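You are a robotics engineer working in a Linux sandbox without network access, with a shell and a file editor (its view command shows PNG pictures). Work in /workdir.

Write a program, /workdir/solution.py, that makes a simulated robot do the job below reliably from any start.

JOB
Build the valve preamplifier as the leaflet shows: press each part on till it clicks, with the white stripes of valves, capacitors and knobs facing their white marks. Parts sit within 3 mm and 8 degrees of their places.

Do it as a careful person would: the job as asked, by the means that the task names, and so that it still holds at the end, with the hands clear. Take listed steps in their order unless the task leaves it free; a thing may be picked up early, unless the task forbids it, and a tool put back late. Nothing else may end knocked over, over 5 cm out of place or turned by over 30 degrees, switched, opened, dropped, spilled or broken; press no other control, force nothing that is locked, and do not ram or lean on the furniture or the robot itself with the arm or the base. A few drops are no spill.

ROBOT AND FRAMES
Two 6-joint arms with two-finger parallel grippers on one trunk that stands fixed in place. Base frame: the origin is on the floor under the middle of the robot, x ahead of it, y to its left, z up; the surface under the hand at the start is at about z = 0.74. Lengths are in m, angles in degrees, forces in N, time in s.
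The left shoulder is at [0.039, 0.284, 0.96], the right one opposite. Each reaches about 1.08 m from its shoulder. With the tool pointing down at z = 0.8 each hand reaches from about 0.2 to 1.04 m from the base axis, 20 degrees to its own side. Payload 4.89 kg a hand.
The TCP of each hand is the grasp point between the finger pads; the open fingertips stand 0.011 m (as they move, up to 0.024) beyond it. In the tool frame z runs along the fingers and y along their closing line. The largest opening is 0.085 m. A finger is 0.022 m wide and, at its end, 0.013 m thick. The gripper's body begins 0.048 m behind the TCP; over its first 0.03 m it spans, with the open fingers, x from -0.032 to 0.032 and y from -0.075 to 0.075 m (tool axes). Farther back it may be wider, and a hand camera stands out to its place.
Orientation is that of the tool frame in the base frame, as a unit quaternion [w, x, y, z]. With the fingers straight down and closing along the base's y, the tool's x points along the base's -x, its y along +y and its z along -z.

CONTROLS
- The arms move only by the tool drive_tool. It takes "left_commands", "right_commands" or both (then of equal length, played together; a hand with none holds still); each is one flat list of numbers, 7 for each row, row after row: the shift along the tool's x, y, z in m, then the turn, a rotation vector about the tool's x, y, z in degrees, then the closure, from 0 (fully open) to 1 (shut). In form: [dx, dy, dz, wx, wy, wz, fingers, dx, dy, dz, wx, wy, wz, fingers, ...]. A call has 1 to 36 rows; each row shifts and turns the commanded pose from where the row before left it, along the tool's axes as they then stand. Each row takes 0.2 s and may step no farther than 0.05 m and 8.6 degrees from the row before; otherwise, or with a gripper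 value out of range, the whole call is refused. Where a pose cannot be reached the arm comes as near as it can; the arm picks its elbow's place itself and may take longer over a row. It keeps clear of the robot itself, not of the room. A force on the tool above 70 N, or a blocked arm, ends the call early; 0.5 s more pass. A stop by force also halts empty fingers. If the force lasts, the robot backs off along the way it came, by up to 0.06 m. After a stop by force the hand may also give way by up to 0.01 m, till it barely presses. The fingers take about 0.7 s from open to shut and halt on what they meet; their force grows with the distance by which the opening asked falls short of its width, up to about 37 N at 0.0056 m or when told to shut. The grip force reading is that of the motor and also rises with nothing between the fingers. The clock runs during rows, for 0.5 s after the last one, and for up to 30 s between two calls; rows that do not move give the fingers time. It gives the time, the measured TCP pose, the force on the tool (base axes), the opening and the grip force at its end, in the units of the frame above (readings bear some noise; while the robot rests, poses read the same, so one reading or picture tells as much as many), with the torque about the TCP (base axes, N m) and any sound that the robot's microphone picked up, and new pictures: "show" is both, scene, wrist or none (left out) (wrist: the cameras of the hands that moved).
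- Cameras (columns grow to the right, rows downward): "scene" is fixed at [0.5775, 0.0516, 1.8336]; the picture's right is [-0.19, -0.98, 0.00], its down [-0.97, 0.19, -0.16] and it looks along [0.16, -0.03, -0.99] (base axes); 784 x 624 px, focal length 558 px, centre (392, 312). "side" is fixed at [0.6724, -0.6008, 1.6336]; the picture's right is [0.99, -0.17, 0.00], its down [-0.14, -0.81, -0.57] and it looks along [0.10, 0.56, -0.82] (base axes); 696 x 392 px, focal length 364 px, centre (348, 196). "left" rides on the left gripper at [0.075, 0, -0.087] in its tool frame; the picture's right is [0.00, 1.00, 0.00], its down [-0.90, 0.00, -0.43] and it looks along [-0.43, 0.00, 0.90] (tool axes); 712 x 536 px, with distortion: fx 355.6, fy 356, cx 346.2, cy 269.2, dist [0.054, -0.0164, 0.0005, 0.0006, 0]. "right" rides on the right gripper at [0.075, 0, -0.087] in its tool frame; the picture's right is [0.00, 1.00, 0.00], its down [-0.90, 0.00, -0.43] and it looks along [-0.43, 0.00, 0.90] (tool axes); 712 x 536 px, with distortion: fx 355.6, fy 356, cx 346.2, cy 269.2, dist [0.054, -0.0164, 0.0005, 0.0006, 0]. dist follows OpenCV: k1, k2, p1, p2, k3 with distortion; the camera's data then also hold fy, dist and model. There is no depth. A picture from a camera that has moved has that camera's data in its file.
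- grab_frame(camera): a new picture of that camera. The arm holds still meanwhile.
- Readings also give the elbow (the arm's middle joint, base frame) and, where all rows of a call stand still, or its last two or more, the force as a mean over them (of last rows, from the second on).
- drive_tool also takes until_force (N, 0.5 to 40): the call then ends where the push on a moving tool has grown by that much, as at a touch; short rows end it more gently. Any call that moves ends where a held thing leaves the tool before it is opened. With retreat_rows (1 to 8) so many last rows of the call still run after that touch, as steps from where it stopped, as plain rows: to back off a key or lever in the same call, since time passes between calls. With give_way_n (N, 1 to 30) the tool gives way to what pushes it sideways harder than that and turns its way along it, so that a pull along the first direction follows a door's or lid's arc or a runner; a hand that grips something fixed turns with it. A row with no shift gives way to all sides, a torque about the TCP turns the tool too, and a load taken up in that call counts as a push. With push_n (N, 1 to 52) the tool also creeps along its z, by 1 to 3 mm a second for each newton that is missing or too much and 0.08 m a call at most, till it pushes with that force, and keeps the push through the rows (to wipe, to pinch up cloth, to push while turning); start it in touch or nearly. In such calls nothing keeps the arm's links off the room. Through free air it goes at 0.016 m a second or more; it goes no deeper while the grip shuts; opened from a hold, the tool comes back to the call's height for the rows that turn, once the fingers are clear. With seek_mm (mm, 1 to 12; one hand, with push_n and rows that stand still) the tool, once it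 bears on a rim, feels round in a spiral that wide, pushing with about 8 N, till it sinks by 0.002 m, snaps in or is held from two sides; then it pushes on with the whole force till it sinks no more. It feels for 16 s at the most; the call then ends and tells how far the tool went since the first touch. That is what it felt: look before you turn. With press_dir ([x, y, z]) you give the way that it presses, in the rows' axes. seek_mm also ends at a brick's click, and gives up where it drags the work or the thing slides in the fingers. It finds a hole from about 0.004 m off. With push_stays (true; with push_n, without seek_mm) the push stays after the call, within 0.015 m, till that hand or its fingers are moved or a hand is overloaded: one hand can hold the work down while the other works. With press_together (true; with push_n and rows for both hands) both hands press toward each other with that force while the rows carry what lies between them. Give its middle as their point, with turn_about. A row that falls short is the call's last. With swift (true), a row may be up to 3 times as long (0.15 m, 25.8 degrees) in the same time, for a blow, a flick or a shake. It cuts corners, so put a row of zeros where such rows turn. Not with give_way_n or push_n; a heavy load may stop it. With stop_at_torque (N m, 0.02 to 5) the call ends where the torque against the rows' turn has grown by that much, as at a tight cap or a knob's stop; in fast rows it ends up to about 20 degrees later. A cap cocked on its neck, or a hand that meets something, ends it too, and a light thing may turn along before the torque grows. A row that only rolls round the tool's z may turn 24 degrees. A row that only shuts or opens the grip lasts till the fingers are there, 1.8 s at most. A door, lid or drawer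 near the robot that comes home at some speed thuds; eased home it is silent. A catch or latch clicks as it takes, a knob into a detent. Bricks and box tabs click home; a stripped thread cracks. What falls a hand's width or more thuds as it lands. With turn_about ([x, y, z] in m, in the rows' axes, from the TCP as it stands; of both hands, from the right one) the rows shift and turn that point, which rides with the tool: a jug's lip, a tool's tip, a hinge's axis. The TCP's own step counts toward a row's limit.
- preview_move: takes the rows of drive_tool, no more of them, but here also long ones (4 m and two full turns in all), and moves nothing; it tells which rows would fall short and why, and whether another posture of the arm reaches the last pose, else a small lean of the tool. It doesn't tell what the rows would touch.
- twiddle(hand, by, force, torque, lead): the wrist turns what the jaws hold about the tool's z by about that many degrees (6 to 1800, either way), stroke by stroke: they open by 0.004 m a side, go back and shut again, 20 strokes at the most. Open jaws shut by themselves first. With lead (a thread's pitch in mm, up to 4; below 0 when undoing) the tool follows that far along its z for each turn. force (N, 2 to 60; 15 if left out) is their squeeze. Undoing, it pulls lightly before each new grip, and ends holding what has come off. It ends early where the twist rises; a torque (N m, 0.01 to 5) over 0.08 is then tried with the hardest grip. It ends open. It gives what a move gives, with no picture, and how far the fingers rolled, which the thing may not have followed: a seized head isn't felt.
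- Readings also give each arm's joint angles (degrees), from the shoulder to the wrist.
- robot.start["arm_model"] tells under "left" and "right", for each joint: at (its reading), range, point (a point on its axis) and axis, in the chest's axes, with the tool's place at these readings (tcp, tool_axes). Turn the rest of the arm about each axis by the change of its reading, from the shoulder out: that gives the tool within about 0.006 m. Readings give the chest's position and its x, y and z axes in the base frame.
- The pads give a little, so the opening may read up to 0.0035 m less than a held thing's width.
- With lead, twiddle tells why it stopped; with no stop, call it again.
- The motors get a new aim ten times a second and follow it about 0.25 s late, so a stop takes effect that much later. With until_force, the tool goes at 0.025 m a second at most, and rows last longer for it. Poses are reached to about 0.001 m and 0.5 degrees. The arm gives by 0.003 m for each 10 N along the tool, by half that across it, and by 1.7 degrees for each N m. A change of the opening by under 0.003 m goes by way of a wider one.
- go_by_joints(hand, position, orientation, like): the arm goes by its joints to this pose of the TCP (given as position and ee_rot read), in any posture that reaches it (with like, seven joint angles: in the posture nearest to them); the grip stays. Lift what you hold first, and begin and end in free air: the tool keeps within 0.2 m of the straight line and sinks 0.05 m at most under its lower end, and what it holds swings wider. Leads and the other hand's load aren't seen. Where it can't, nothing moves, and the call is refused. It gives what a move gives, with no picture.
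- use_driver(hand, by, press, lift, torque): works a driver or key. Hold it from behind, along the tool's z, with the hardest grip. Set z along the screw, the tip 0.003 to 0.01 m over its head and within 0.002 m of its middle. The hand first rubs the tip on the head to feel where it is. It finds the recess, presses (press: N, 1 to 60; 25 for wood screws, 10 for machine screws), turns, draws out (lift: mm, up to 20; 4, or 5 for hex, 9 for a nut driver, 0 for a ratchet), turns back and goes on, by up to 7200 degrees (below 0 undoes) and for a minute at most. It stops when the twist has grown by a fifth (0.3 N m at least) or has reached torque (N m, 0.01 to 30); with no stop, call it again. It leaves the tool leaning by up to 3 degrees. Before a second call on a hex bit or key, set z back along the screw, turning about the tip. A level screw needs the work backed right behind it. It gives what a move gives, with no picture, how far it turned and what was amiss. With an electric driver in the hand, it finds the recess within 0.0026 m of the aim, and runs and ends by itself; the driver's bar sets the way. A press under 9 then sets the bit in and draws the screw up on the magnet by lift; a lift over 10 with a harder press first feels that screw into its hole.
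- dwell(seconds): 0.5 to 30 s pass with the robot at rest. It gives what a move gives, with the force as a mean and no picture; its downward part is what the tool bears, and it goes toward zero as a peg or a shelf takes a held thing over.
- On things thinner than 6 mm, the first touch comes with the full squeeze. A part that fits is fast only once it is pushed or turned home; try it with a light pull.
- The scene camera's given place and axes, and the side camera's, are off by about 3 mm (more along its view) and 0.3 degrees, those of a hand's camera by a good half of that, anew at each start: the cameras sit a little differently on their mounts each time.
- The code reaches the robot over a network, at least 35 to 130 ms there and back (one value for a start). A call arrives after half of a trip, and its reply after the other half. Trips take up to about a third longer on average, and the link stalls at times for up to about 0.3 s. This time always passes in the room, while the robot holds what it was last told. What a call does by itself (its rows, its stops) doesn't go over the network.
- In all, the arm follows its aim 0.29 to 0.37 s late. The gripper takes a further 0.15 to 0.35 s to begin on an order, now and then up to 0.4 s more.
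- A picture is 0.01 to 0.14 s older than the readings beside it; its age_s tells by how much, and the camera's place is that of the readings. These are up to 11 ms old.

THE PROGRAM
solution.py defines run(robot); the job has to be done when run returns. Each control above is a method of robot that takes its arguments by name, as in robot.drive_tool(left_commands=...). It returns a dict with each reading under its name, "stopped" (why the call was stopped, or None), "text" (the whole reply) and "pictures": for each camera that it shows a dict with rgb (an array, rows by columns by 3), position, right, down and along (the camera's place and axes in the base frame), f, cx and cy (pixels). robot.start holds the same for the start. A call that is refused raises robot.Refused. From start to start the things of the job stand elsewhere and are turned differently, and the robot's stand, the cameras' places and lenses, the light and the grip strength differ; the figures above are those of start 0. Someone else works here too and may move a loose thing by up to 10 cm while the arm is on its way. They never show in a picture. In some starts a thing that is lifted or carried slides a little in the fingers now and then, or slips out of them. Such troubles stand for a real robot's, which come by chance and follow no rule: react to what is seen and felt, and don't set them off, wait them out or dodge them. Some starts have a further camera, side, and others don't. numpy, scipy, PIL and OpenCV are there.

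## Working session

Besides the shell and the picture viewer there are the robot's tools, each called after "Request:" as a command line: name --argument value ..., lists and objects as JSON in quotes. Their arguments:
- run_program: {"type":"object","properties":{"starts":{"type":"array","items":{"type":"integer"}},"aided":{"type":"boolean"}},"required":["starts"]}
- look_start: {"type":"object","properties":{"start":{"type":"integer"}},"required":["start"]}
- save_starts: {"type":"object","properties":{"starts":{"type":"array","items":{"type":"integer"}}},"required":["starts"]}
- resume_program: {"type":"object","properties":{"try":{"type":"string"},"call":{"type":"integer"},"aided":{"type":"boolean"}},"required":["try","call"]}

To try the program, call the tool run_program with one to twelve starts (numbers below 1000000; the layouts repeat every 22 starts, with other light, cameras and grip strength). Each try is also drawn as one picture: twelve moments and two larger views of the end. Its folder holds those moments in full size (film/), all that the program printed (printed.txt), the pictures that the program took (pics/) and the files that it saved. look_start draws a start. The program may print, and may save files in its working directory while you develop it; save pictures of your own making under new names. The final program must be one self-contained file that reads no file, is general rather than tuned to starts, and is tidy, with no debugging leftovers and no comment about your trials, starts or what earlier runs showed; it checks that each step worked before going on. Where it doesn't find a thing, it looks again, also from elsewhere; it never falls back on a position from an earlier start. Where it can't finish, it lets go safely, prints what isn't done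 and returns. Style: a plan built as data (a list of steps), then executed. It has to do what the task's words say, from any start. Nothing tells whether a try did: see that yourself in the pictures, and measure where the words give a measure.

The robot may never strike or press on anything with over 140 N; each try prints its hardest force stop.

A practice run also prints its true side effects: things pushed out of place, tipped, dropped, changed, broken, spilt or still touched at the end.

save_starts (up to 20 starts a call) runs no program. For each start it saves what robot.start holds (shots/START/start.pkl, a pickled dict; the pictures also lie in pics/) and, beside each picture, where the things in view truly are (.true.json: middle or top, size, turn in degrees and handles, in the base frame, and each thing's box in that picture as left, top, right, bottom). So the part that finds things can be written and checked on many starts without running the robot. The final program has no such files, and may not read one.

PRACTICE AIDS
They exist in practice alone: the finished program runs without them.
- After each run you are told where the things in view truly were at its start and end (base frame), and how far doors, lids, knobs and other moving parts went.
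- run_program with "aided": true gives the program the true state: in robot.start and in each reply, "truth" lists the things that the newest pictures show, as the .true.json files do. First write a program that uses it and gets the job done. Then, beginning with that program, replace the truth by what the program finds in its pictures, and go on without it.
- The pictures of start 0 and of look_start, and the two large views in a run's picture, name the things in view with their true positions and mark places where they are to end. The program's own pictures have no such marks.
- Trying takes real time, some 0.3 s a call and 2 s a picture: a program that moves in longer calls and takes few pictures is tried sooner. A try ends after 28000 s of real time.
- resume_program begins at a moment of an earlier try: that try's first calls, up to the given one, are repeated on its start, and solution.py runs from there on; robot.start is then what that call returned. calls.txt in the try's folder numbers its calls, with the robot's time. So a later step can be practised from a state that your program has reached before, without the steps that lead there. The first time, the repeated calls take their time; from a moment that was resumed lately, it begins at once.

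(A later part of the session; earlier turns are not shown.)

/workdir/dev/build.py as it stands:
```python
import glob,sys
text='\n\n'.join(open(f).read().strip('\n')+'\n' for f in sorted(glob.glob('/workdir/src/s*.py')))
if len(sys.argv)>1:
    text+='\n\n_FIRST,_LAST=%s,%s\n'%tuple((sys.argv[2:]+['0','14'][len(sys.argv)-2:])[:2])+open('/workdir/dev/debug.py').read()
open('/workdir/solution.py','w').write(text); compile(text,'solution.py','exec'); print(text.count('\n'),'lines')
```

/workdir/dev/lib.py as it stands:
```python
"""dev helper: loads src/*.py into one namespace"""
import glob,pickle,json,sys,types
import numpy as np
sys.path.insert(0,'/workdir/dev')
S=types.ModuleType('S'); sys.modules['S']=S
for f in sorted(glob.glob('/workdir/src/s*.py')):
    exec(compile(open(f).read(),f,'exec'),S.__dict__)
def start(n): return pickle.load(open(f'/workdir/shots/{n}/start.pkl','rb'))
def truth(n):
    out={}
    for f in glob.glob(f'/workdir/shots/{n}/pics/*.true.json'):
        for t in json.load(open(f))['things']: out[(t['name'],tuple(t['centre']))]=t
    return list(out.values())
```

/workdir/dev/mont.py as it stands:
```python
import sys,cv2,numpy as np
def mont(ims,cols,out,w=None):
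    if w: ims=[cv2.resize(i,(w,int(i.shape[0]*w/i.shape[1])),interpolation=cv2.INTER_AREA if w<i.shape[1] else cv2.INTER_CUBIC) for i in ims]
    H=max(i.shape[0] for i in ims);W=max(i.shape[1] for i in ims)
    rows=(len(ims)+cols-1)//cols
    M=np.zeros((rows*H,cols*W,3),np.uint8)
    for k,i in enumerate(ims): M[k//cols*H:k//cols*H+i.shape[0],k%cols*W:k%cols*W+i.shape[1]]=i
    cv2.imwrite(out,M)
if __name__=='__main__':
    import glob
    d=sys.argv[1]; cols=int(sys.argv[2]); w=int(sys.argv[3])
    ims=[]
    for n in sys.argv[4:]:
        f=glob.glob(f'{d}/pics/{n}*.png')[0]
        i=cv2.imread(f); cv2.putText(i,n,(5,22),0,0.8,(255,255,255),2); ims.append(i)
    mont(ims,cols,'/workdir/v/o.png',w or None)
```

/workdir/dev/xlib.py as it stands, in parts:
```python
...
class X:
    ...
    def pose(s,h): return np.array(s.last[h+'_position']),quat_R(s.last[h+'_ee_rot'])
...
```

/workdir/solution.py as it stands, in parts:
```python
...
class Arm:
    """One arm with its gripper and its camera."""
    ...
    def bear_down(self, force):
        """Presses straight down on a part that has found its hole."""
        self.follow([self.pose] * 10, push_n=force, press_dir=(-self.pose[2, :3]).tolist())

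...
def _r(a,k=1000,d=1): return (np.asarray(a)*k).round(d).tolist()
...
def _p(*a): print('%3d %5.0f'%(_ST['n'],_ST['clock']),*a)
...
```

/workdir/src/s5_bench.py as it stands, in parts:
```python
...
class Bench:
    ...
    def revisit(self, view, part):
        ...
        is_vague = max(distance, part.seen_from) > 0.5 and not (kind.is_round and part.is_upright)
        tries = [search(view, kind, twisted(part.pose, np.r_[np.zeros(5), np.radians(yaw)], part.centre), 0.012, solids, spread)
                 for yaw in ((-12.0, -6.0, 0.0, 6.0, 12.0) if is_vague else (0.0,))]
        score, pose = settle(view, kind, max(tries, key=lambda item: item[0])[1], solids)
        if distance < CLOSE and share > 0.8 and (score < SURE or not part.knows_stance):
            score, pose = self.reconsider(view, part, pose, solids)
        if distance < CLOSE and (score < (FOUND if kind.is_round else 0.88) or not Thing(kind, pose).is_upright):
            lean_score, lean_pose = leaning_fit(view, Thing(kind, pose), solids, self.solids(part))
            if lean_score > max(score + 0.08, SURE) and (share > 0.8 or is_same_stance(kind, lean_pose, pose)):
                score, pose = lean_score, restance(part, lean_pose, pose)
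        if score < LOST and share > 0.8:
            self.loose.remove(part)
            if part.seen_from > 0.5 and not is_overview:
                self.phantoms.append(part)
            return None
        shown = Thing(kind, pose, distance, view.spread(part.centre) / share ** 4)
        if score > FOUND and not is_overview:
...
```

```bash
cd /workdir; cat src/s1*; cat dev/t_seq.py; cat dev/debug.py; cat dev/rp.py
```

```text
"""Builds the valve preamplifier as its leaflet shows.

PLAN lists the leaflet's steps. For each one the robot finds a loose part, looks at it
closely, plans a grip that suits both the part's place and its seat (by way of a resting
place where no single grip does), carries it over, presses it home and checks the result.

Poses are 4 x 4 matrices; lengths are in m, angles in degrees, forces in N. A part's frame
lies in the middle of its body's underside, with z up its axis and x toward its white
stripe. The chassis's frame lies on the table, with x to its right and y to its back.
"""
import itertools
from dataclasses import dataclass, field, replace
from functools import lru_cache

import cv2
import numpy as np
from scipy.optimize import least_squares
from scipy.spatial.transform import Rotation


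# ------------------------------------------------------------------ the kit and the plan

@dataclass(frozen=True)
class Kind:
    name: str
    colour: str
    half: tuple            # half the body's size along x and y
    height: float
    pins: float = 0.0      # how far the pins stand out below the body
    entry: float = 0.0     # height over its seat at which it begins to engage
    grips: tuple = ()      # (height on the axis, depth behind the fingertips, cost)
    is_round: bool = True
    is_marked: bool = True
    second_colour: str = 'grey'
    play: float = 7.0      # by how much it may be turned and still find its holes


VALVE = Kind('valve', 'dark', (0.015, 0.015), 0.070, 0.011, 0.011,
             ((0.017, 0.009, 0.0), (0.042, 0.015, 0.3), (0.030, 0.004, 1.5)))
SHIELD = Kind('shield', 'copper', (0.0218, 0.0218), 0.068, 0.0, 0.0135,
              ((0.054, 0.014, 0.0), (0.061, 0.008, 0.5), (0.034, 0.010, 1.5)),
              is_marked=False, second_colour='shade')
INPUT = Kind('green transformer', 'green', (0.0187, 0.0227), 0.058, 0.011, 0.011,
             ((0.037, 0.015, 0.0), (0.048, 0.010, 0.5), (0.029, 0.008, 1.0)), is_round=False, is_marked=False)
OUTPUT = replace(INPUT, name='yellow transformer', colour='yellow')
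CAPACITOR = Kind('capacitor', 'blue', (0.0132, 0.0132), 0.042, 0.011, 0.011,
                 ((0.026, 0.015, 0.0), (0.030, 0.008, 0.7), (0.024, 0.003, 1.5), (0.021, 0.0, 2.0)), play=12.0)
BLACK_KNOB = Kind('black knob', 'dark', (0.017, 0.017), 0.020, 0.0, 0.012,
                  ((0.014, 0.009, 0.0), (0.0165, 0.008, 0.3), (0.013, 0.002, 1.5)))
RED_KNOB = replace(BLACK_KNOB, name='red knob', colour='red', half=(0.013, 0.013))
KNOBS = (RED_KNOB, BLACK_KNOB)
KINDS = (CAPACITOR, INPUT, OUTPUT, RED_KNOB, SHIELD, BLACK_KNOB, VALVE)

CHASSIS = Kind('chassis', 'steel', (0.150, 0.090), 0.055, is_round=False)
BOARD = Kind('board', 'teak', (0.138, 0.068), 0.016, is_round=False)
LEAFLET = Kind('leaflet', 'paper', (0.210, 0.149), 0.004, is_round=False)
LEAFLET_LEAN = 60.0

DECK, SOCKET_TOP = CHASSIS.height, 0.0685
BACK_ROW, MIDDLE_ROW, FRONT_ROW = 0.0521, -0.0039, -0.0557
FRONT, BACK = -90.0, 90.0
BOARD_HOLES = ((-0.1052, 0.036, 0.009), (-0.0348, 0.036, 0.009), (0.0451, 0.036, 0.0145),
               (-0.1052, -0.036, 0.011), (-0.0348, -0.036, 0.011), (0.0355, -0.036, 0.011),
               (0.1085, -0.036, 0.0145))


@dataclass(frozen=True)
class Step:
    name: str
    kind: Kind
    seat: tuple            # where the part's frame ends, in the chassis's frame
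    faces: float           # where its stripe then points
    after: str = ''        # a step that this one would make impossible


PLAN = [
    Step('valve V2', VALVE, (0.0, BACK_ROW, SOCKET_TOP), FRONT),
    Step('valve V1', VALVE, (-0.058, BACK_ROW, SOCKET_TOP), FRONT),
    Step('valve V3', VALVE, (0.058, BACK_ROW, SOCKET_TOP), FRONT),
    Step('shield V2', SHIELD, (0.0, BACK_ROW, DECK), FRONT, after='valve V2'),
    Step('shield V1', SHIELD, (-0.058, BACK_ROW, DECK), FRONT, after='valve V1'),
    Step('shield V3', SHIELD, (0.058, BACK_ROW, DECK), FRONT, after='valve V3'),
    Step('transformer INPUT', INPUT, (-0.118, BACK_ROW, SOCKET_TOP), FRONT),
    Step('transformer OUTPUT', OUTPUT, (0.118, BACK_ROW, SOCKET_TOP), FRONT),
    Step('left capacitor', CAPACITOR, (-0.088, MIDDLE_ROW, SOCKET_TOP), FRONT),
    Step('right capacitor', CAPACITOR, (0.088, MIDDLE_ROW, SOCKET_TOP), FRONT),
    Step('knob BASS', RED_KNOB, (-0.040, FRONT_ROW, DECK + 0.002), BACK),
    Step('knob TREBLE', RED_KNOB, (0.040, FRONT_ROW, DECK + 0.002), BACK),
    Step('knob GAIN', BLACK_KNOB, (-0.112, FRONT_ROW, DECK + 0.002), BACK),
    Step('knob LEVEL', BLACK_KNOB, (0.112, FRONT_ROW, DECK + 0.002), BACK),
]

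TABLE, TABLE_HALF = 0.74, (0.32, 0.72)     # its height, and half of the size that matters
CLOSE = 0.30               # a look from nearer than this is good enough to grip by
X, Y, Z = np.eye(3)


class Setback(Exception):
    """Something did not go as planned; the robot takes stock and tries again."""


class Impasse(Exception):
    """Trying again would not help."""


"""replays the looks at one part with the present code, carrying its state along"""
from rp import *
import sys
def seq(r,kn,lo,hi,near=None,verbose=True):
    L=load(r); k=KIND[kn]; part=None
    for n,e in L.items():
        if lo<=n<hi and e['camera']!='scene':
            b=bench(e); v=view(e,L); ps=[p for p in b.loose_of(k) if near is None or S.length(p.centre[:2]-near)<.05]
            if not ps: continue
            part=part or ps[0]; b.loose[b.loose.index(ps[0])]=part
            if S.length(part.centre-v.eye)>.3: continue
            t0=time.time(); sh=b.revisit(v,part); t=nearest_truth(e,k,part.centre,.06); q=part.pose
            print(r[1],n,bool(sh),t and (1000*(S.apply(q,(k.height-k.pins)/2*S.Z)-t['centre'])).round(),'tilt %.0f/%d roll %.0f'%(S.angle_between(q[:3,2],S.Z),t['tilt'] if t else -1,np.degrees(np.arctan2(abs(q[2,1]),abs(q[2,0])))),'cert %.2f'%part.certainty,part.is_known,'t %.1f'%(time.time()-t0))
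            last=b
    return last,part
if __name__=='__main__':
    b,p=seq((16,153),'yellow transformer',160,202)
    b.ground.is_bare[:]=True
    t0=time.time(); m=S.choose_move(b,[p],S.PLAN[7]); print(type(m).__name__,getattr(m,'cost',None),getattr(m,'way',None),time.time()-t0)
    if isinstance(m,S.Leg): print(m.grip.width,m.grip.is_awkward,(p.pose@m.grip.tool).round(2),m.goal.round(2))
    seq((16,149),'capacitor',20,45,np.array([.96,.32]))
# ---- development logger (never part of the final program)
import pickle as _pk, time as _tm, traceback as _tb
_MOST=10; _LOG=[]; _T0=_tm.time(); _ST={'n':0,'clock':0,'truth':[],'b':None,'pic':None,'tsim':0.}
_NM={'valve':'valve','shield':'valve shield','green transformer':'transformer','yellow transformer':'transformer','capacitor':'capacitor','black knob':'large knob','red knob':'small knob'}
def _r(a,k=1000,d=1): return (np.asarray(a)*k).round(d).tolist()
import builtins as _bi
_F=open('log.txt','w')
def print(*a):
    _bi.print(*a,file=_F,flush=True)
    if a and str(a[0]).startswith(('Not done','The pre','aborted','real','Traceback')): _bi.print(*a)
def _p(*a): print('%3d %5.0f'%(_ST['n'],_ST['clock']),*a)
def _snap(b):
    f=lambda t: t and dict(kind=t.kind.name,pose=t.pose.copy(),seen_from=t.seen_from,knows_top=t.knows_top,knows_face=t.knows_face,blank_sides=list(t.blank_sides),looks=list(t.looks),setbacks=t.setbacks,spread=t.spread,certainty=t.certainty)
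    return dict(chassis=f(b.chassis),board=f(b.board),leaflet=f(b.leaflet),held=f(b.held),loose=[f(t) for t in b.loose],done=[s.name for s in b.done],table=b.table and b.table.pose,upset=[k.name for k in b.upset],clutter=[(c.pose,c.half) for c in b.clutter])
def _err(kind,pose):
    c=apply(pose,[0,0,(kind.height-kind.pins)/2]); T=[t for t in _ST['truth'] if t['name']==_NM[kind.name]]
    if not T: return ''
    t=min(T,key=lambda t:length(c-t['centre']))
    if length(c-t['centre'])>.04: return 'notruth'
    return 'err%s yaw%.0f tilt%.0f/%.0f'%(_r(c-t['centre'],1000,0),wrapped(bearing(pose[:3,0])-t['yaw']-(90 if 'knob' in kind.name else -90)),angle_between(pose[:3,2],Z),t['tilt'])
class _Robot:
    def __init__(s,r): s.r=r; s.start=r.start; s.Refused=r.Refused
    def drive_tool(s,**k):
        t=_tm.time(); x=s.r.drive_tool(**k); _ST['tsim']+=_tm.time()-t; _ST['n']+=1; _ST['clock']=x['clock']; h='left' if 'left_commands' in k else 'right'
        if (x['stopped'] and 'changed by as much' not in x['stopped']) or x.get('heard') or 'push_n' in k:
            _p('   ',h[0],'push' if 'push_n' in k else '',(x['stopped'] or '').split(':',1)[-1].split(';')[0][:90].replace(' it sank and bears again, or is held from two sides','ok'),x.get('heard') or '','F',x[h+'_contact_force'],'w',x[h+'_width'],*[l.split(':')[1] for l in x['text'].split('\n') if 'since the first touch' in l])
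        return x
    def grab_frame(s,camera):
        t=_tm.time(); x=s.r.grab_frame(camera=camera); _ST['tsim']+=_tm.time()-t; _ST['n']+=1; _ST['truth']=x.get('truth') or []
        B=_ST['b']; a=B.arms.get(camera)
        _LOG.append(dict(n=_ST['n'],camera=camera,meta={k:v for k,v in x['pictures'][camera].items() if k!='rgb'},truth=_ST['truth'],bench=_snap(B.bench),by=[f.name for f in _tb.extract_stack()[-4:-1]],
            arm=a and dict(pose=a.pose,width=a.width,mount=a.mount,wood=a.wood,load=a.load if a.leg else None),scene_mount=B.scene_mount.copy()))
        return x
def _wrap(owner,name,before=None,after=None):
    f=owner[name] if isinstance(owner,dict) else getattr(owner,name)
    def g(*a,**k):
        c=before and before(*a,**k); out=f(*a,**k)
        if after: after(out,c,*a,**k)
        return out
    owner.__setitem__(name,g) if isinstance(owner,dict) else setattr(owner,name,g)
def _d(t): return '%s%s%s'%(t.kind.name,_r(t.centre,1,3),'' if t.is_upright else 'L')
def _obs(out,old,b,view,**k):
    ch=['-'+_d(t) for t in old if t not in b.loose]+['+'+_d(t) for t in b.loose if t not in old]
    if ch: _p('  seen',*(ch if len(ch)<8 else [len(ch),'missing',[k.name for k in KINDS if b.missing(k)>0]]))
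_wrap(Bench,'observe',lambda b,*a,**k:list(b.loose),_obs)
_wrap(Builder,'calibrate',None,lambda o,c,B,h:_p('calib',h,_r(B.arms[h].mount),_r(B.bench.chassis.pose[:2,3],1,4),round(float(bearing(B.bench.chassis.pose[:3,0])),2)))
def _first(b,p,st):
    if not _ST.get('f'): _ST['f']=1; _p('prepared; unknown:',[(_d(t),t.knows_top,t.knows_face) for t in b.loose if not t.is_known])
_wrap(globals(),'choose_move',_first)
_wrap(Arm,'draw_out',None,lambda o,c,a,h:_p('   draw out',round(h,4),o,a.force))
def _knob(B,a,st):
    if _KNOB and a.has_clicked and st.kind in KNOBS and st.name in ('knob BASS','knob GAIN'):
        seat=B.bench.seat(st); p0=a.pose
        for d in (0,12,0):
            a.glide(twisted(p0,np.r_[np.zeros(5),np.radians(d)],seat[:3,3]),**(dict(stop_at_torque=.3) if d else {})); v=a.look()
            _p('   knob test',d,a.stop[:60],'seen %.1f'%turn_in_hand(v,st.kind,seat),_err(st.kind,seat))
_KNOB=False
_wrap(Builder,'finish',_knob)
def _mv(l,c,b,p,s):
    if isinstance(l,Nudge): return _p(s.name+':',_d(l.part),l.hand,'NUDGE lean %.0f'%angle_between(l.tool[:3,2],-Z),'axis %.0f'%bearing(l.part.pose[:3,2]),'way',_r(l.way),'cost 0')
    _p(s.name+':',_d(l.part),l.hand,'tilt %.0f'%angle_between(l.grip.tool[:3,2],-Z),'h %.0f'%(1000*l.grip.tool[2,3]),'w %.0f'%(1000*l.grip.width),'seat' if l.is_last else 'to %s%s'%(_r(l.goal[:3,3],1,3),'' if l.goal[2,2]>.9 else 'L'),'cost %.1f'%l.cost)
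_wrap(globals(),'choose_move',None,_mv)
def _nd(o,c,B,n):
    B.arms[n.hand].look(); _p('   nudged, expect',_d(n.part),'truth',[(t['centre'],t['yaw'],t['tilt']) for t in _ST['truth'] if t['name']==_NM[n.part.kind.name] and length(n.part.centre-t['centre'])<.2])
_wrap(Builder,'nudge',None,_nd)
_FORCE=False; _wm=worthwhile_moves
def worthwhile_moves(bench,parts,step):
    for p in parts if _FORCE else ():
        if p.is_lying and p.nudges==0 and p.centre[0]<1.0:
            p.nudges+=1; r=np.random.default_rng(int(p.centre[0]*1e6)); sol=bench.solids(p); skin=np.vstack([s.skin(.008) for s in p.solids()])
            for h in radial(bearing(p.pose[:3,2])+r.permutation(4)*90.):
                d=r.choice([.03,.06]); tools=push_starts(p,skin,h,r.choice([.007,.012,.016]))
                if min(s.distance(skin+f*h).min() for s in sol for f in (d/2,d,d+.03))<.005 or bench.table.distance(p.centre+d*h)>-.1 and h[0]<0: continue
                c=np.array([access_costs(a,tools,0.,0.,sol,p.solids())+access_costs(a,shifted(tools,(d+.005)*h),0.,0.,sol,[]) for a in SIDES])
                if np.isfinite(c.min()):
                    a,i=np.unravel_index(c.argmin(),c.shape); yield Nudge(p,list(SIDES)[a],tools[i],d*h)
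    yield from _wm(bench,parts,step)
def _loc(o,c,B,view,hand):
    p=B.bench.chassis.pose; a=B.arms[hand]
    if length(p[:2,3]-c[:2,3])>.0018: _p('   chassis',_r(p[:2,3]-c[:2,3]),'%.2f'%wrapped(bearing(p[:3,0])-bearing(c[:3,0])),'n',landmarks_in_sight(view,p,B.bench.solids(B.bench.chassis)).sum())
_wrap(Builder,'locate_chassis',lambda B,*a:B.bench.chassis.pose,_loc)
_wrap(Builder,'lower',lambda B,a,*r:_err(a.leg.part.kind,a.pose@a.load),lambda o,c,B,a,*r:_p('   lowered %.1f'%(1000*o),c))
def _rel(B,a):
    if a.leg.part not in B.bench.loose: _p('   seated',_r((a.pose@a.load)[:3,3]-B.bench.seat(B.bench.done[-1])[:3,3]))
_wrap(Builder,'release',_rel)
_wrap(globals(),'turn_in_hand',None,lambda o,c,*a:abs(o)>3 and _p('   turned in hand %.1f'%o))
def _bd(o,c,b,v):
    if b.board and c<np.inf and b.board.seen_from==np.inf: _p('   board lost')
_wrap(Bench,'revisit_board',lambda b,v:b.board and b.board.seen_from,_bd)
class _Abort(Exception): pass
def _lg(B,a):
    if a.hand=='left':
        _ST['sb']=_ST.get('sb',0)+1; _p('   state',[(h[0],_r(x.pose[:3,3],1,3),_r(x.joints,1,0),x.width) for h,x in B.arms.items() if not x.is_parked])
        if _ST['sb']>_MOST: raise _Abort()
_wrap(Builder,'let_go',_lg)
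def _sweep(B,h,t,d,*a):
    if d==.30:
        _ST['sw']=_ST.get('sw',0)+1
        if _ST['sw']>12: raise _Abort()
_wrap(Builder,'look_down_on',_sweep)
def run(robot):
    B=_ST['b']=Builder(_Robot(robot))
    try: B.build(PLAN[_FIRST:_LAST])
    except _Abort: print('aborted by the logger')
    except Exception: print(_tb.format_exc()[-1500:])
    print('real %.0f in robot calls %.0f pictures %d'%(_tm.time()-_T0,_ST['tsim'],len(_LOG)))
    _pk.dump(_LOG,open('log.pkl','wb'))
"""replay helpers: entries of a run's log with their pictures"""
from lib import *
import cv2,time,os
from mont import mont
KIND={k.name:k for k in (*S.KINDS,S.CHASSIS,S.BOARD,S.LEAFLET)}
NM={'valve':'valve','shield':'valve shield','green transformer':'transformer','yellow transformer':'transformer','capacitor':'capacitor','black knob':'large knob','red knob':'small knob'}
def rundir(r): return glob.glob('/workdir/runs/%03d_start%d'%r if isinstance(r,tuple) else '/workdir/runs/%03d_*'%r)[0]
def load(r):
    d=rundir(r); L=pickle.load(open(d+'/log.pkl','rb'))
    fs=[f for f in sorted(glob.glob(d+'/pics/*.png')) if not os.path.basename(f).startswith('000_')]
    js={}
    for f in fs: js.setdefault((f.split('_')[-1][:-4],tuple(json.load(open(f[:-4]+'.json'))['position'])),[]).append(f)
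    for e in L:
        q=js.get((e['camera'],tuple(e['meta']['position']))); e['file']=q.pop(0) if q else None; e['run']=r
    return {e['n']:e for e in L}
def thing(d):
    if not d: return None
    t=S.Thing(KIND[d['kind']],d['pose'].copy())
    for k in ('seen_from','knows_top','knows_face','setbacks'): setattr(t,k,d[k])
    t.certainty=d.get('certainty',0.); t.spread=d.get('spread',t.spread); t.blank_sides=list(d['blank_sides']); t.looks=list(d['looks']); return t
def bench(e):
    d=e['bench']; b=S.Bench(); b.table=S.Solid(d['table'] if np.shape(d['table'])==(4,4) else S.pose_at([.925,0,.74]),S.TABLE_HALF,-.2,.2)
    b.ground=S.Ground(b.table); b.upset={KIND[k] for k in d.get('upset',())}
    b.clutter=[S.Solid(p,h[:2],-h[2],h[2]) for p,h in d.get('clutter',())]
    for k in ('chassis','board','leaflet','held'): setattr(b,k,thing(d[k]))
    b.loose=[thing(t) for t in d['loose']]; b.done=[s for n in d['done'] for s in S.PLAN if s.name==n]; return b
def view(e,L=None):
    p=dict(e['meta'],rgb=cv2.imread(e['file'])[...,::-1]); a=e['arm']
    if not a: return S.View(p,e['scene_mount'])
    m=a['mount']
    if m is None: m=next((x['arm']['mount'] for x in (L or {}).values() if x['camera']==e['camera'] and x['arm']['mount'] is not None),np.zeros(6))
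    w,sh=S.wood_colour(p['rgb']); v=S.View(p,m,w if sh>.1 or a['wood'] is None else a['wood']); v.screens=S.gripper_solids(a['pose'],a['width']); return v
def tthing(t,k):
    R=S.turn(S.Z,t['yaw']+(90 if 'knob' in k.name else -90))
    if t['tilt']>20: R=R@S.turn(S.Y,t['tilt'])@S.turn(S.Z,90)
    return S.Thing(k,S.pose_at(np.array(t['centre'])-R[:,2]*(k.height-k.pins)/2,R),.2,knows_top=True,knows_face=True)
def crop(v,c,half=.06,size=240,outlines=(),text=None):
    """enlarged crop round a world point, with outlines [(kind,pose,colour)]"""
    px=v.project(np.array(c)); h=half*v.scale(np.array(c)); k=size/(2*h)
    M=np.array([[k,0,size/2-k*px[0]],[0,k,size/2-k*px[1]]]); im=cv2.warpAffine(v.rgb[...,::-1].astype(np.uint8),M,(size,size),flags=cv2.INTER_CUBIC)
    for kind,pose,col in outlines:
        for p in S.Outline(v,kind,pose).pixels@M[:,:2].T+M[:,2]: cv2.circle(im,(int(round(p[0])),int(round(p[1]))),1 if size>300 else 0,col,-1)
    if text: cv2.putText(im,text,(3,13),0,.42,(0,0,0),3); cv2.putText(im,text,(3,13),0,.42,(255,255,255),1)
    return im
def sheet(ims,cols,out='/workdir/v/o.png'):
    ims=ims+[np.zeros_like(ims[0])]*(-len(ims)%cols); cv2.imwrite(out,np.vstack([np.hstack(ims[i:i+cols]) for i in range(0,len(ims),cols)]))

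def nearest_truth(e,k,c,r=.04):
    ts=[t for t in e['truth'] if t['name']==NM[k.name] and S.length(np.array(t['centre'])-c)<r]
    return min(ts,key=lambda t:S.length(np.array(t['centre'])-c)) if ts else None
def held_crop(e,L,size=300):
    k=KIND[e['bench']['held']['kind']]; P=e['arm']['pose']@e['arm']['load']
    return crop(view(e,L),S.apply(P,[0,0,k.height/2]),.04,size,[(k,P,(0,255,0))],str(e['n']))
def part_crops(L,ns,k,xy,size=250,half=.05):
    out=[]
    for n in ns:
        e=L[n]; b=bench(e); v=view(e,L); ps=[p for p in b.loose if p.kind is k and S.length(p.centre[:2]-xy)<.04]
        c=ps[0].centre if ps else np.array([*xy,.755])
        if not v.sees(c[None])[0] or S.length(c-v.eye)>.33: continue
        t=nearest_truth(e,k,c); ol=[]
        if ps:
            ol=[(k,ps[0].pose.copy(),(0,255,0))]; sh=b.revisit(v,ps[0]); p=ps[0]
            print(n,e['by'][1],'d %.2f'%S.length(c-v.eye),'top',p.knows_top,'face',p.knows_face,'axis',p.pose[:3,2].round(2),'err',t and (1000*(S.apply(p.pose,[0,0,(k.height-k.pins)/2])-t['centre'])).round().tolist(),t and (t['yaw'],t['tilt']))
            if sh: ol.append((k,p.pose,(255,0,255)))
        out.append(crop(v,c,half,size,ol,str(n)))
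    return out
def case(r,n,k,c=None,size=200,upset=False):
    """crop of a part before (green) and after (magenta) a revisit"""
    L=load(r); e=L[n]; b=bench(e); v=view(e,L); out=[]
    for p in b.loose_of(k):
        if S.length(p.centre-v.eye)>.3 or S.Outline(v,k,p.pose,b.solids(p,b.board)).share<.55 or (c is not None and S.length(p.centre[:2]-c)>.04): continue
        if upset: b.upset.add(k)
        t=nearest_truth(e,k,p.centre); old=p.pose.copy(); p.certainty=0.; c0=p.centre; sol=b.solids(p,b.board); sh=b.revisit(v,p)
        sc=S.settle(v,k,sh.pose,sol)[0] if sh else 0
        st=S.settle(v,k,S.search(v,k,tthing(t,k).pose,.003,sol)[1],sol)[0] if t else 0
        print(r,n,k.name,'before',t and (1000*(c0-t['centre'])).round().tolist(),'after',t and sh and (1000*(sh.centre-t['centre'])).round().tolist(),'score %.2f true %.2f'%(sc,st),'blend',t and (1000*(p.centre-t['centre'])).round().tolist())
        out.append(crop(v,c0,.055,size,[(k,old,(0,255,0))]+([(k,sh.pose,(255,0,255))] if sh else []),'%d/%d'%(r[1],n)))
    return out
```

```bash
cd /workdir; sed -i 's/lean_score > max(score + 0.08, SURE)/lean_score > max(score + 0.03, SURE)/' src/s5_bench.py; python3 dev/build.py debug; time dev/dv t_seq.py
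```

```text
2437 lines
153 161 True [-1. -1. -0.] tilt 91/90 roll 27 cert 0.00 False t 2.8
153 163 True [-1. -1. -0.] tilt 91/90 roll 27 cert 0.25 True t 2.2
153 165 True [-1. -1. -0.] tilt 91/90 roll 27 cert 0.25 True t 1.4
153 172 True [-1. -1. -0.] tilt 91/90 roll 27 cert 0.46 True t 3.2
153 175 True [-1. -1. -0.] tilt 91/90 roll 27 cert 0.46 True t 1.6
153 177 True [-1. -2. -0.] tilt 91/90 roll 27 cert 0.46 True t 1.6
153 179 True [-1. -2. -0.] tilt 91/90 roll 27 cert 0.46 True t 1.8
153 186 True [-2. -2. -0.] tilt 91/90 roll 27 cert 0.46 True t 1.8
153 188 True [-2. -1. -0.] tilt 91/90 roll 27 cert 0.46 True t 1.6
153 190 True [-2. -1. -0.] tilt 91/90 roll 27 cert 0.46 True t 1.6
153 192 True [-1. -1. -0.] tilt 91/90 roll 27 cert 0.46 True t 1.6
153 194 True [-1. -1. -0.] tilt 91/90 roll 27 cert 0.64 True t 4.4
153 196 True [-1. -1.  0.] tilt 90/90 roll 33 cert 0.64 True t 1.5
153 198 True [-1. -1.  0.] tilt 90/90 roll 33 cert 0.64 True t 1.4
153 200 True [-1. -1.  0.] tilt 90/90 roll 33 cert 0.64 True t 1.4
Leg 21.340161002406035 None 7.140724182128906
0.058 True [[-0.91  0.33  0.27  0.96]
 [ 0.29  0.94 -0.16  0.17]
 [-0.3  -0.07 -0.95  0.79]
 [ 0.    0.    0.    1.  ]] [[ 0.   -1.    0.    0.86]
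 [ 0.    0.    1.    0.35]
 [-1.    0.    0.    0.76]
 [ 0.    0.    0.    1.  ]]
149 20 True [ 1. -6. -5.] tilt 90/67 roll 0 cert 0.00 False t 0.0
149 24 True [ 2. -8.  4.] tilt 113/67 roll 0 cert 0.27 False t 0.9
149 26 True [ 2. -9.  4.] tilt 113/67 roll 0 cert 0.27 False t 0.5
149 28 True [ 2. -9.  4.] tilt 113/67 roll 0 cert 0.27 False t 0.5
149 30 True [ 3. -8.  3.] tilt 109/67 roll 2 cert 0.27 False t 0.5
149 32 True [ 2. -8.  3.] tilt 109/67 roll 2 cert 0.27 False t 0.6
149 34 True [ 2. -9.  3.] tilt 109/67 roll 2 cert 0.27 False t 0.5
149 36 True [-0.  1. -1.] tilt 71/67 roll 2 cert 0.27 False t 0.5
149 38 True [-1.  2. -1.] tilt 71/67 roll 2 cert 0.27 False t 0.5
149 40 True [-1.  2. -1.] tilt 71/67 roll 2 cert 0.27 False t 0.5
149 42 True [-1.  2. -1.] tilt 71/67 roll 2 cert 0.27 False t 0.0
149 44 True [-1.  2. -1.] tilt 71/67 roll 2 cert 0.27 False t 0.0
real	0m43.521s
user	0m43.342s
sys	0m0.800s
```

```bash
cd /workdir; cat src/s4*
```

```text
# ------------------------------------------------------------------ finding the big things

def find_table(view):
    """The table's top as a solid. Its front edge is the line at which the wood begins most sharply."""
    step, best = 0.005, (-np.inf, None)
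    grid = np.pad(square_grid(0.7, step), ((0, 0), (0, 0), (0, 1)))[:, 90:191]
    for yaw in np.arange(-15.0, 15.1, 1.0):
        frame = pose_at([0.6, 0.0, TABLE], turn(Z, yaw))
        seen = view.sees(apply(frame, grid))
        wood = (sample(view.likeness('wood'), view.project(apply(frame, grid))) * seen).sum(axis=0) / (seen.sum(axis=0) + 20)
        rise = np.convolve(wood, np.r_[np.ones(6), -np.ones(6)], 'valid')
        if rise.max() > best[0]:
            best = rise.max(), frame @ pose_at([grid[0, rise.argmax() + 6, 0] - step / 2 + TABLE_HALF[0], 0.0, 0.0])
    return Solid(best[1], TABLE_HALF, -0.2, 0.2)


def table_mask(view, table, heights=(0.0, 0.06), margin=0.02):
    """The pixels that show the table, or may show something that stands on it."""
    pixels = np.stack(np.meshgrid(*(np.arange(1.5, size, 4.0) for size in view.size)), axis=-1)
    mask = np.any([table.distance(view.on_level(pixels, TABLE + height)) < margin for height in heights], axis=0)
    return cv2.resize(mask.astype(np.float32), tuple(view.size), interpolation=cv2.INTER_NEAREST) * view.usable


def find_furnishing(view, kind, table, old=None):
    """The chassis, the board or the leaflet: the rectangle of its size that best holds its colour.

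    Where it was seen before and still fits there, the old sighting stands.
    """
    likeness = view.likeness(kind.colour) * (view.usable if kind is LEAFLET else table_mask(view, table))
    size = int(2 * kind.half[1] * view.scale(view.on_level(view.middle, TABLE)))
    if kind is LEAFLET:
        likeness = cv2.morphologyEx(likeness, cv2.MORPH_CLOSE, np.ones((5, 5)))
        for contour in cv2.findContours((likeness > 0.5).astype(np.uint8), cv2.RETR_EXTERNAL, cv2.CHAIN_APPROX_SIMPLE)[0]:
            cv2.fillPoly(likeness, [contour], 1.0)
    peak = cv2.minMaxLoc(cv2.blur(likeness, (size, size), borderType=cv2.BORDER_CONSTANT))[3]
    lean = LEAFLET_LEAN if kind is LEAFLET else 0.0
    stance = pose_at(kind.half[1] * np.sin(np.radians(lean)) * Z, turn(X, lean))
    grid = square_grid(kind.half[0] + 0.016, 0.008).reshape(-1, 2)
    over = (np.abs(grid) - kind.half).max(axis=1)
    is_used = (over < 0.016) & ((over > -0.024) | (np.arange(len(grid)) % 3 == 0))
    face, is_inner = apply(stance, np.c_[grid, np.full(len(grid), kind.height)][is_used]), over[is_used] < 0.0
    score, place, yaw = 0.0, view.on_level(np.array(peak), TABLE + face[:, 2].mean()) - face[:, 2].mean() * Z, -90.0
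    for step, spread, count in ((0.024, 36.0 if lean else 90.0, 19), (0.009, 9.0, 7), (0.003, 3.0, 7)):
        places, tries = place + np.pad(square_grid(3.5 * step, step).reshape(-1, 2), ((0, 0), (0, 1))), []
        for angle in yaw + np.linspace(-spread, spread, count):
            points = face @ turn(Z, angle).T + places[:, None]
            seen, values = view.sees(points), sample(likeness, view.project(points))
            inner, border = ((values * seen)[:, part].sum(axis=1) / (seen[:, part].sum(axis=1) + 10)
                             for part in (is_inner, ~is_inner))
            best = np.argmax(inner - 0.5 * border)
            tries.append(((inner - 0.5 * border)[best], places[best], angle))
        score, place, yaw = max(tries, key=lambda item: item[0])
    if score < 0.3:
        return old
    fits = [snap_to_edges(view, kind, pose_at(place, turn(Z, yaw + flip)) @ stance, LEVEL_FREEDOM)
            for flip in ((0.0,) if lean else (0.0, 180.0))]
    if old:
        score, pose = min(fits, key=lambda fit: difference(fit[1], old.pose)[1])
        if difference(pose, old.pose)[0] < 0.012 or snap_to_edges(view, kind, old.pose, 0.3 * LEVEL_FREEDOM)[0] > score - 0.05:
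            old.seen_from = min(old.seen_from, length(place - view.eye))
            return old
        fits = [(score, pose)]
    elif kind is CHASSIS:
        back_row = [[x, BACK_ROW + y, SOCKET_TOP] for x in np.arange(-0.135, 0.135, 0.004) for y in (-0.008, 0.008)]
        fits = [(-sample(likeness, view.project(apply(pose, back_row))).mean(), pose) for _, pose in fits]
    return Thing(kind, max(fits, key=lambda fit: fit[0])[1], length(place - view.eye))


class Ground:
    """A map of the table in cells of 0.01 m, which tells where big things stand that are none of the kit's."""

    def __init__(self, table):
        ticks = (np.arange(0.015 - half, half, 0.01) for half in TABLE_HALF)
        self.cells = apply(table.pose, np.stack(np.meshgrid(*ticks, [0.0]), axis=-1)[:, :, 0])
        self.is_bare, self.is_covered = np.zeros((2, *self.cells.shape[:2]), bool)

    def enter(self, view, solids):
        is_seen = view.sees(self.cells, solids) & (unit(view.eye - self.cells)[..., 2] > 0.4)
        is_foreign = sample(view.likeness('foreign'), view.project(self.cells)) > 0.5
        self.is_bare |= is_seen & ~is_foreign
        self.is_covered |= is_seen & is_foreign

    def clutter(self):
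        patches = cv2.morphologyEx((self.is_covered & ~self.is_bare).astype(np.uint8), cv2.MORPH_OPEN, np.ones((3, 3)))
        count, labels = cv2.connectedComponents(patches)
        boxes = []
        for cells in (self.cells[labels == index] for index in range(1, count)):
            if len(cells) > 50:
                middle, sides, yaw = cv2.minAreaRect(cells[:, :2].astype(np.float32))
                boxes.append(Solid(pose_at([*middle, TABLE], turn(Z, yaw)), np.array(sides) / 2 + 0.005, 0.0, 0.07))
        return boxes


# ------------------------------------------------------------------ the chassis's print and holes

def landmarks():
    """Rows of: place on the chassis, sign of its contrast, half its window, least and greatest area."""
    dot, hole, mark = (-1.0, 0.0045, 1.5e-6, 9e-6), (-1.0, 0.0042, 4e-6, 20e-6), (1.0, 0.009, 30e-6, 60e-6)
    rows = []
    for step in PLAN:
        seat = np.array(step.seat)
        if step.kind is VALVE:
            rows.append((seat[0], 0.0226, DECK + 0.0003, *mark))
            rows += [(*(seat + [x, y, 0.0]), *hole) for x, y in ((0.007, 0), (-0.007, 0), (0, 0.0055), (0, -0.0085))]
        elif step.kind in KNOBS:
            rows.append((seat[0], -0.0314, DECK + 0.0003, *mark))
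            rows += [(*(seat + 0.021 * radial(BACK + 27.0 * n))[:2], DECK, *dot) for n in range(-5, 6) if n]
    return np.array(rows)


LANDMARKS = landmarks()


def landmarks_in_sight(view, pose, solids):
    points = apply(pose, LANDMARKS[:, :3])
    rims = points[:, None] + 0.7 * LANDMARKS[:, 4, None, None] * radial([0.0, 90.0, 180.0, 270.0]) + 0.001 * Z
    way = view.eye - points
    return np.all(view.sees(rims, solids), axis=1) & (way[:, 2] / length(way) ** 2 * view.focal[0] > 700.0)


def align_landmarks(view, pose, solids, reach):
    """The chassis's pose within a reach at which most landmarks fall on spots of their kind."""
    chosen = LANDMARKS[landmarks_in_sight(view, pose, solids)]
    if len(chosen) < 5:
        return pose
    logs, middle = np.log(view.rgb.mean(axis=2) + 10.0), apply(pose, chosen[:, :3]).mean(axis=0)
    blur = 0.001 * view.scale(middle)
    spots = np.clip(cv2.GaussianBlur(logs, (0, 0), blur) - cv2.GaussianBlur(logs, (0, 0), 3 * blur), -0.08, 0.08)
    shifts = np.pad(square_grid(reach, 0.001).reshape(-1, 2), ((0, 0), (0, 1)))
    best = -np.inf, pose
    for yaw in np.linspace(-1.0, 1.0, 7) * reach / 0.35:
        turned = twisted(pose, np.r_[np.zeros(5), yaw], middle)
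        scores = sample(spots, view.project(apply(turned, chosen[:, :3]) + shifts[:, None])) @ chosen[:, 3]
        if scores.max() > best[0]:
            best = scores.max(), shifted(turned, shifts[scores.argmax()])
    return best[1]


def spot_landmarks(view, pose, solids):
    """Landmarks found near where the pose puts them: their places on the chassis and in the picture."""
    step, grey, places, pixels = 0.0002, view.rgb.mean(axis=2), [], []
    for *place, sign, reach, least, most in LANDMARKS[landmarks_in_sight(view, pose, solids)]:
        grid = view.project(apply(pose, place + np.pad(square_grid(reach, step), ((0, 0), (0, 0), (0, 1)))))
        patch = sample(grey, grid)
        contrast = sign * (patch - np.median(patch))
        if contrast.max() < 10.0:
            continue
        _, labels, stats, _ = cv2.connectedComponentsWithStats((contrast > 0.5 * contrast.max()).astype(np.uint8))
        spot = labels == 1 + np.argmax(stats[1:, cv2.CC_STAT_AREA])
        if least < spot.sum() * step ** 2 < most and spot.sum() == spot[1:-1, 1:-1].sum():
            places.append(place)
            pixels.append(grid[spot].mean(axis=0))
    return np.reshape(places, (-1, 3)), np.reshape(pixels, (-1, 2))


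def fit_chassis(views, pose, solids, mount=None, reach=0.004):
    """The chassis's pose from its landmarks in a hand camera's views, and that camera's mount.

    Without a mount given, it is worked out too. The pose is None where too few landmarks fit.
    """
    is_free, mount = mount is None, np.zeros(6) if mount is None else mount
    guesses = [align_landmarks(view, pose, solids, reach) for view in views]
    pose = guesses[0]
    for _ in range(2):
        spots = [spot_landmarks(view, guess, solids) for view, guess in zip(views, guesses)]
        if min(len(places) for places, _ in spots) < 5:
            return None, mount

        def moved(values):
            return spun(shifted(pose, [0.001 * values[0], 0.001 * values[1], 0.0]), 0.5 * values[2])

        def misses(values):
            for view in views:
                view.remount(0.001 * values[3:] if is_free else mount)
            return np.concatenate([(view.project(apply(moved(values), places)) - pixels).ravel()
                                   for view, (places, pixels) in zip(views, spots)] + [0.1 * values])

        values = least_squares(misses, np.r_[np.zeros(3), 1000 * mount][:9 if is_free else 3],
                               loss='soft_l1', f_scale=0.3).x
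        errors = length(misses(values)[:-len(values)].reshape(-1, 2))
        pose, mount = moved(values), 0.001 * values[3:] if is_free else mount
        guesses = [pose] * len(views)
    expected = sum(landmarks_in_sight(view, pose, solids).sum() for view in views)
    return (pose if np.sum(errors < 1.0) >= max(5, 0.4 * expected) else None), mount


# ------------------------------------------------------------------ finding the parts

SURE, NEW, FOUND, LOST = 0.75, 0.62, 0.52, 0.42      # the matches at which a part is trusted, believed, confirmed and given up


def resting_poses(kind):
    """The ways in which a part may rest with its middle over the origin, and how unlikely each is if it never fell."""
    yaws = np.arange(0.0, 180.0, 15.0)
    standing = [0.0] if kind.is_round else yaws
    poses = [(pose_at(kind.pins * Z, turn(Z, yaw)), 0.0) for yaw in standing if kind is not CAPACITOR]
    if kind.pins and kind is not VALVE:
        poses += [(pose_at(kind.height * Z, turn(Z, yaw) @ DOWNWARD), 0.12) for yaw in standing]
    for roll, yaw in itertools.product((0,) if kind.is_round else (0, 1), np.r_[yaws, yaws + 180.0] if kind is VALVE else yaws):
        rotation = turn(Z, yaw) @ turn(Y, 90.0) @ turn(Z, 90.0 * roll)
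        poses.append((pose_at(kind.half[roll] * Z - rotation[:, 2] * kind.height / 2, rotation),
                      0.0 if kind is CAPACITOR else 0.1))
    return poses


def holes_of(board):
    return [apply(board.pose, [x, y, BOARD.height]) for x, y, _ in BOARD_HOLES] if board else []


def guesses_at(view, kind, pixel, slabs):
    """Poses of a part that would show at this pixel, on the table or on a slab, and how unlikely each is."""
    levels = [(None, 0.0), *((slab, slab.kind.height) for slab in slabs), *((slab, SOCKET_TOP) for slab in slabs if slab.kind is CHASSIS)]
    guesses = []
    for (slab, level), (pose, penalty) in itertools.product(levels, resting_poses(kind)):
        middle = apply(pose, [0.0, 0.0, kind.height / 2])
        place = view.on_level(pixel, TABLE + level + middle[2])
        if [other for other in slabs if other.is_under(place)] == ([slab] if slab else []):
            guesses.append((shifted(pose, place - middle), penalty + (0.06 if slab else 0.0)))
    return guesses


def guesses_in_holes(kind, slabs):
    """For each of the board's holes, the poses of a part that stands with its pins in it."""
    holes = [hole for slab in slabs if slab.kind is BOARD and kind.pins for hole in holes_of(slab)]
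    yaws = [0.0] if kind.is_round else np.arange(0.0, 180.0, 15.0)
    return [(hole + kind.height / 2 * Z, [(pose_at(hole, turn(Z, yaw)), 0.0) for yaw in yaws]) for hole in holes]


def patch_middles(view, kind, patches):
    """Middles of those patches that are about a part's size, and of the halves of the bigger ones."""
    count, labels, stats, middles = cv2.connectedComponentsWithStats(patches)
    for index in range(1, count):
        left, top, width, height, area = stats[index]
        scale = view.scale(view.on_level(middles[index], TABLE + kind.height / 2))
        share = area / (2 * kind.half[0] * max(kind.height, 2 * kind.half[0]) * scale ** 2)
        is_cut = min(left, top, *(view.size - [left + width, top + height])) == 0
        if 0.06 < share < (1.5 if is_cut else 5.0):
            yield middles[index]
            if share > 1.0:
                pixels = np.argwhere(labels == index)[:, ::-1].astype(np.float32)
                along = (pixels - middles[index]) @ np.linalg.svd(pixels - middles[index], full_matrices=False)[2][0]
                yield from (pixels[along * side > 0.25 * along.std()].mean(axis=0) for side in (-1, 1))


def seeds_of(view, kind, free):
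    """Pixels at which a part may show, by its colour. A dark part is also sought with thin shadows cut away."""
    likeness = np.maximum(view.likeness(kind.colour), (kind is BLACK_KNOB) * view.likeness(kind.second_colour))
    patches, scale, seeds = (likeness * free > 0.5).astype(np.uint8), view.scale(view.on_level(view.middle, TABLE)), []
    for operation, radius in ((cv2.MORPH_CLOSE, 0.004), (cv2.MORPH_OPEN, 0.009))[:1 + (kind.colour == 'dark')]:
        disc = cv2.getStructuringElement(cv2.MORPH_ELLIPSE, (2 * int(radius * scale) + 1,) * 2)
        patches = cv2.morphologyEx(patches, operation, disc)
        seeds += [middle for middle in patch_middles(view, kind, patches)
                  if all(length(middle - seed) > 0.008 * scale for seed in seeds)]
    return seeds


def evenness(view, kind, pose):
    """How plain the middle of a part looks, from 0 to 1: a knob is plain, a valve's glass glitters."""
    centre = apply(pose, [0.0, 0.0, kind.height - (VALVE_GLASS if kind is VALVE else 0.0)])
    disc = square_grid(1.0, 0.125).reshape(-1, 2)
    pixels = view.project(centre) + disc[length(disc) < 1.0] * 0.0105 * view.scale(centre)
    logs = np.log(sample(view.rgb, pixels).mean(axis=1) + 15.0)
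    return ramp(-np.median(np.abs(logs - np.median(logs))), -0.16, -0.07)


def settle(view, kind, pose, solids, freedom=LEVEL_FREEDOM, reach=0.0):
    """Fits a pose that is nearly right, or right to within a reach; tells how well the part then matches."""
    ranges = [pixels for pixels in (9.0, 6.0) if pixels < reach * view.scale(pose[:3, 3])] + [4.0, 3.0, 2.0, 1.5, 1.5]
    score, pose = snap_to_edges(view, kind, pose, freedom, solids, ranges)
    if kind.colour == 'dark' and pose[2, 2] > 0.98:
        score -= 0.25 * abs(evenness(view, kind, pose) - (kind is BLACK_KNOB))
    return score, pose


def is_same_stance(kind, first, second):
    """Whether two poses put a part's body alike, but for its place on the level."""
    rise = apply(first, kind.height / 2 * Z)[2] - apply(second, kind.height / 2 * Z)[2]
    agreement = first[:3, 2] @ second[:3, 2]
    agreement = agreement if kind is VALVE else abs(agreement) * (kind.is_round or abs(first[:3, 0] @ second[:3, 0]))
    return abs(rise) < 0.008 and agreement > 0.9


def best_fits(view, kind, guesses, reach, solids, count):
    """The guesses that match best, each of another stance, fitted to the view: (match, unlikeliness, pose)."""
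    tries, fits = [(*search(view, kind, pose, reach, solids), penalty) for pose, penalty in guesses], []
    for score, pose, penalty in sorted(tries, key=lambda item: item[2] - item[0]):
        if score > 0.3 and len(fits) < count and not any(is_same_stance(kind, pose, other) for *_, other in fits):
            score, pose = settle(view, kind, pose, solids, reach=0.005)
            fits.append((score, penalty, pose))
    return fits


def find_parts(view, kind, free, slabs, solids, odds):
    """Parts of one kind where the picture is free, in poses no more unlikely than 'odds': (match, kind, pose)."""
    groups = [(guesses_at(view, kind, pixel, slabs), 1.1 * kind.half[0]) for pixel in seeds_of(view, kind, free)]
    groups += [(guesses, 0.008) for middle, guesses in guesses_in_holes(kind, slabs)
               if sample(free, view.project(middle)) > 0.5 and view.sees(middle[None])[0]]
    found = []
    for guesses, reach in groups:
        for score, penalty, pose in best_fits(view, kind, [guess for guess in guesses if guess[1] <= odds], reach, solids, 3):
            hidden = 1.0 - Outline(view, kind, pose, solids).share
            found.append((score - penalty - 0.5 * max(hidden - 0.15, 0.0), kind, pose))
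    return found


def likeliest_stance(view, part, slabs, solids, has_fallen):
    """Weighs a part's fitted pose against the other ways in which it could rest there.

    Gives the best one's match and pose, and its lead over the next.
    """
    kind, pixel, scale = part.kind, view.project(part.centre), view.scale(part.centre)
    near = cv2.circle(np.zeros_like(view.usable), tuple(pixel.round().astype(int).tolist()), int(0.065 * scale), 1.0, -1)
    seeds = [seed for seed in seeds_of(view, kind, near)[:1] if 0.006 < length(seed - pixel) / scale < 0.035]
    guesses = [guess for place in (pixel, *seeds) for guess in guesses_at(view, kind, place, slabs)]
    for middle, poses in guesses_in_holes(kind, slabs):
        guesses += poses if length(view.project(middle) - pixel) < 0.015 * scale else []
    guesses = [(pose, 0.0 if has_fallen else penalty) for pose, penalty in guesses]
    own = min([penalty for pose, penalty in guesses if is_same_stance(kind, pose, part.pose)], default=0.0)
    if kind.is_round and part.is_upright:
        guesses = [guess for guess in guesses if not is_same_stance(kind, guess[0], part.pose)]
    fits = []
    for score, penalty, pose in [(settle(view, kind, part.pose, solids)[0], own - 0.03, part.pose),
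                                 *best_fits(view, kind, guesses, 0.012, solids, 4)]:
        is_wrong_way_up = kind.pins and abs(pose[2, 2]) > 0.9 and end_verdict(view, kind, pose, solids) is False
        fits.append((score - penalty - (0.2 if is_wrong_way_up else 0.0), score, pose))
    merit, score, pose = max(fits, key=lambda fit: fit[0])
    return score, pose, merit - max([fit[0] for fit in fits if not is_same_stance(kind, fit[2], pose)], default=0.0)


def propped_poses(kind):
    """The ways in which a part may lie with an end or a long edge propped up, with its middle at the origin."""
    slants = list(itertools.product((-20.0, 20.0), (0.0,) if kind.is_round else (0.0, 90.0)))
    slants += [(0.0, roll) for roll in (30.0, 60.0, 120.0, 150.0) if not kind.is_round]
    return [pose_at(np.zeros(3), turn(Z, yaw) @ turn(Y, 90.0 + pitch) @ turn(Z, roll)) @ pose_at(-kind.height / 2 * Z)
            for (pitch, roll), yaw in itertools.product(slants, np.arange(0.0, 360.0 if kind is VALVE else 180.0, 15.0))]


def grounded(view, kind, pose, level):
    """The pose moved along the line of sight till the part's lowest point lies on a level."""
    part = Thing(kind, pose)
    rise = level - part.skin()[:, 2].min()
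    return shifted(pose, view.on_level(view.project(part.centre), part.centre[2] + rise) - part.centre)


def leaning_fit(view, part, solids, props):
    """The best match of a part that leans on one of the props, about where it seems to be, and that pose."""
    kind, skin, poses = part.kind, part.skin(), [part.pose]
    lowest = skin[:, 2].min()
    props = [prop for prop in props if prop.distance(skin).min() < 0.02 and prop.corners()[:, 2].max() > lowest + 0.006]
    if props and not (kind.is_round and part.is_upright):
        guesses = [(grounded(view, kind, shifted(pose, part.centre), lowest), 0.0) for pose in propped_poses(kind)]
        poses += [pose for *_, pose in best_fits(view, kind, guesses, 0.012, solids, 3)]
    best = 0.0, part.pose
    for pose in poses if props else ():
        score, pose = settle(view, kind, pose, solids, FULL_FREEDOM, 0.005)
        leaning = Thing(kind, grounded(view, kind, pose, lowest))
        gap = min(prop.distance(leaning.skin(0.004)).min() for prop in props)
        if score > best[0] and abs(gap) < 0.004 and not leaning.is_upright:
            best = score, leaning.pose
    return best


def turn_in_hand(view, kind, pose):
    """By how much a held knob has turned from this pose, as far as its pointer shows; it may also hang lower."""
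    slides = [pose @ pose_at(-drop * Z) for drop in np.arange(-0.003, 0.018, 0.001)]
    nearest = max(slides, key=lambda slide: match(view, kind, Outline(view, kind, slide))[0])
    freedom = np.vstack([pose[:3, :3] * [0.0007, 0.0007, 0.002], np.zeros((3, 3))])
    score, shown = snap_to_edges(view, kind, nearest, freedom, ranges=(8, 6, 4, 3, 2))
    angle = stripe_angle(view, kind, shown, [])[0] if score > FOUND else None
    return 0.0 if angle is None else wrapped(angle)
```

```bash
cd /workdir; python3 dev/build.py debug 0 3; cat >> solution.py <<'E'
_ph=Arm.push_home
def _t(a,f):
    if f==18.0:
        z=a.pose[:3,3].copy(); a.bear_down(26.0); _p('   BEAR',_r(a.pose[:3,3]-z),a.force,a.has_clicked,a.stop)
        if a.has_clicked: return True
    return _ph(a,f)
Arm.push_home=_t
E
tail -3 solution.py; cat dev/lg.sh
```

```text
2437 lines
        if a.has_clicked: return True
    return _ph(a,f)
Arm.push_home=_t
#!/bin/bash
# anomalies of a try's log, with the leg that they belong to
f=/workdir/runs/$(printf %03d $1)_start$2/log.txt
echo "== $2"
awk '/ cost /{leg=$0; shown=0; next} /seated|push ok snap|calib|seen 1[34] missing|as was asked snap|^real|unknown: \[\]/{next} /lowered/{low=$0; next} /  state /{next} /   chassis/{next} {if(!shown&&leg)print leg; shown=1; if(low&&/push|Setback/)print low; low=""; print}' $f | sed 's/the fingers //; s/  */ /g' | cut -c1-${W:-150} | uniq | head -${3:-60}
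```

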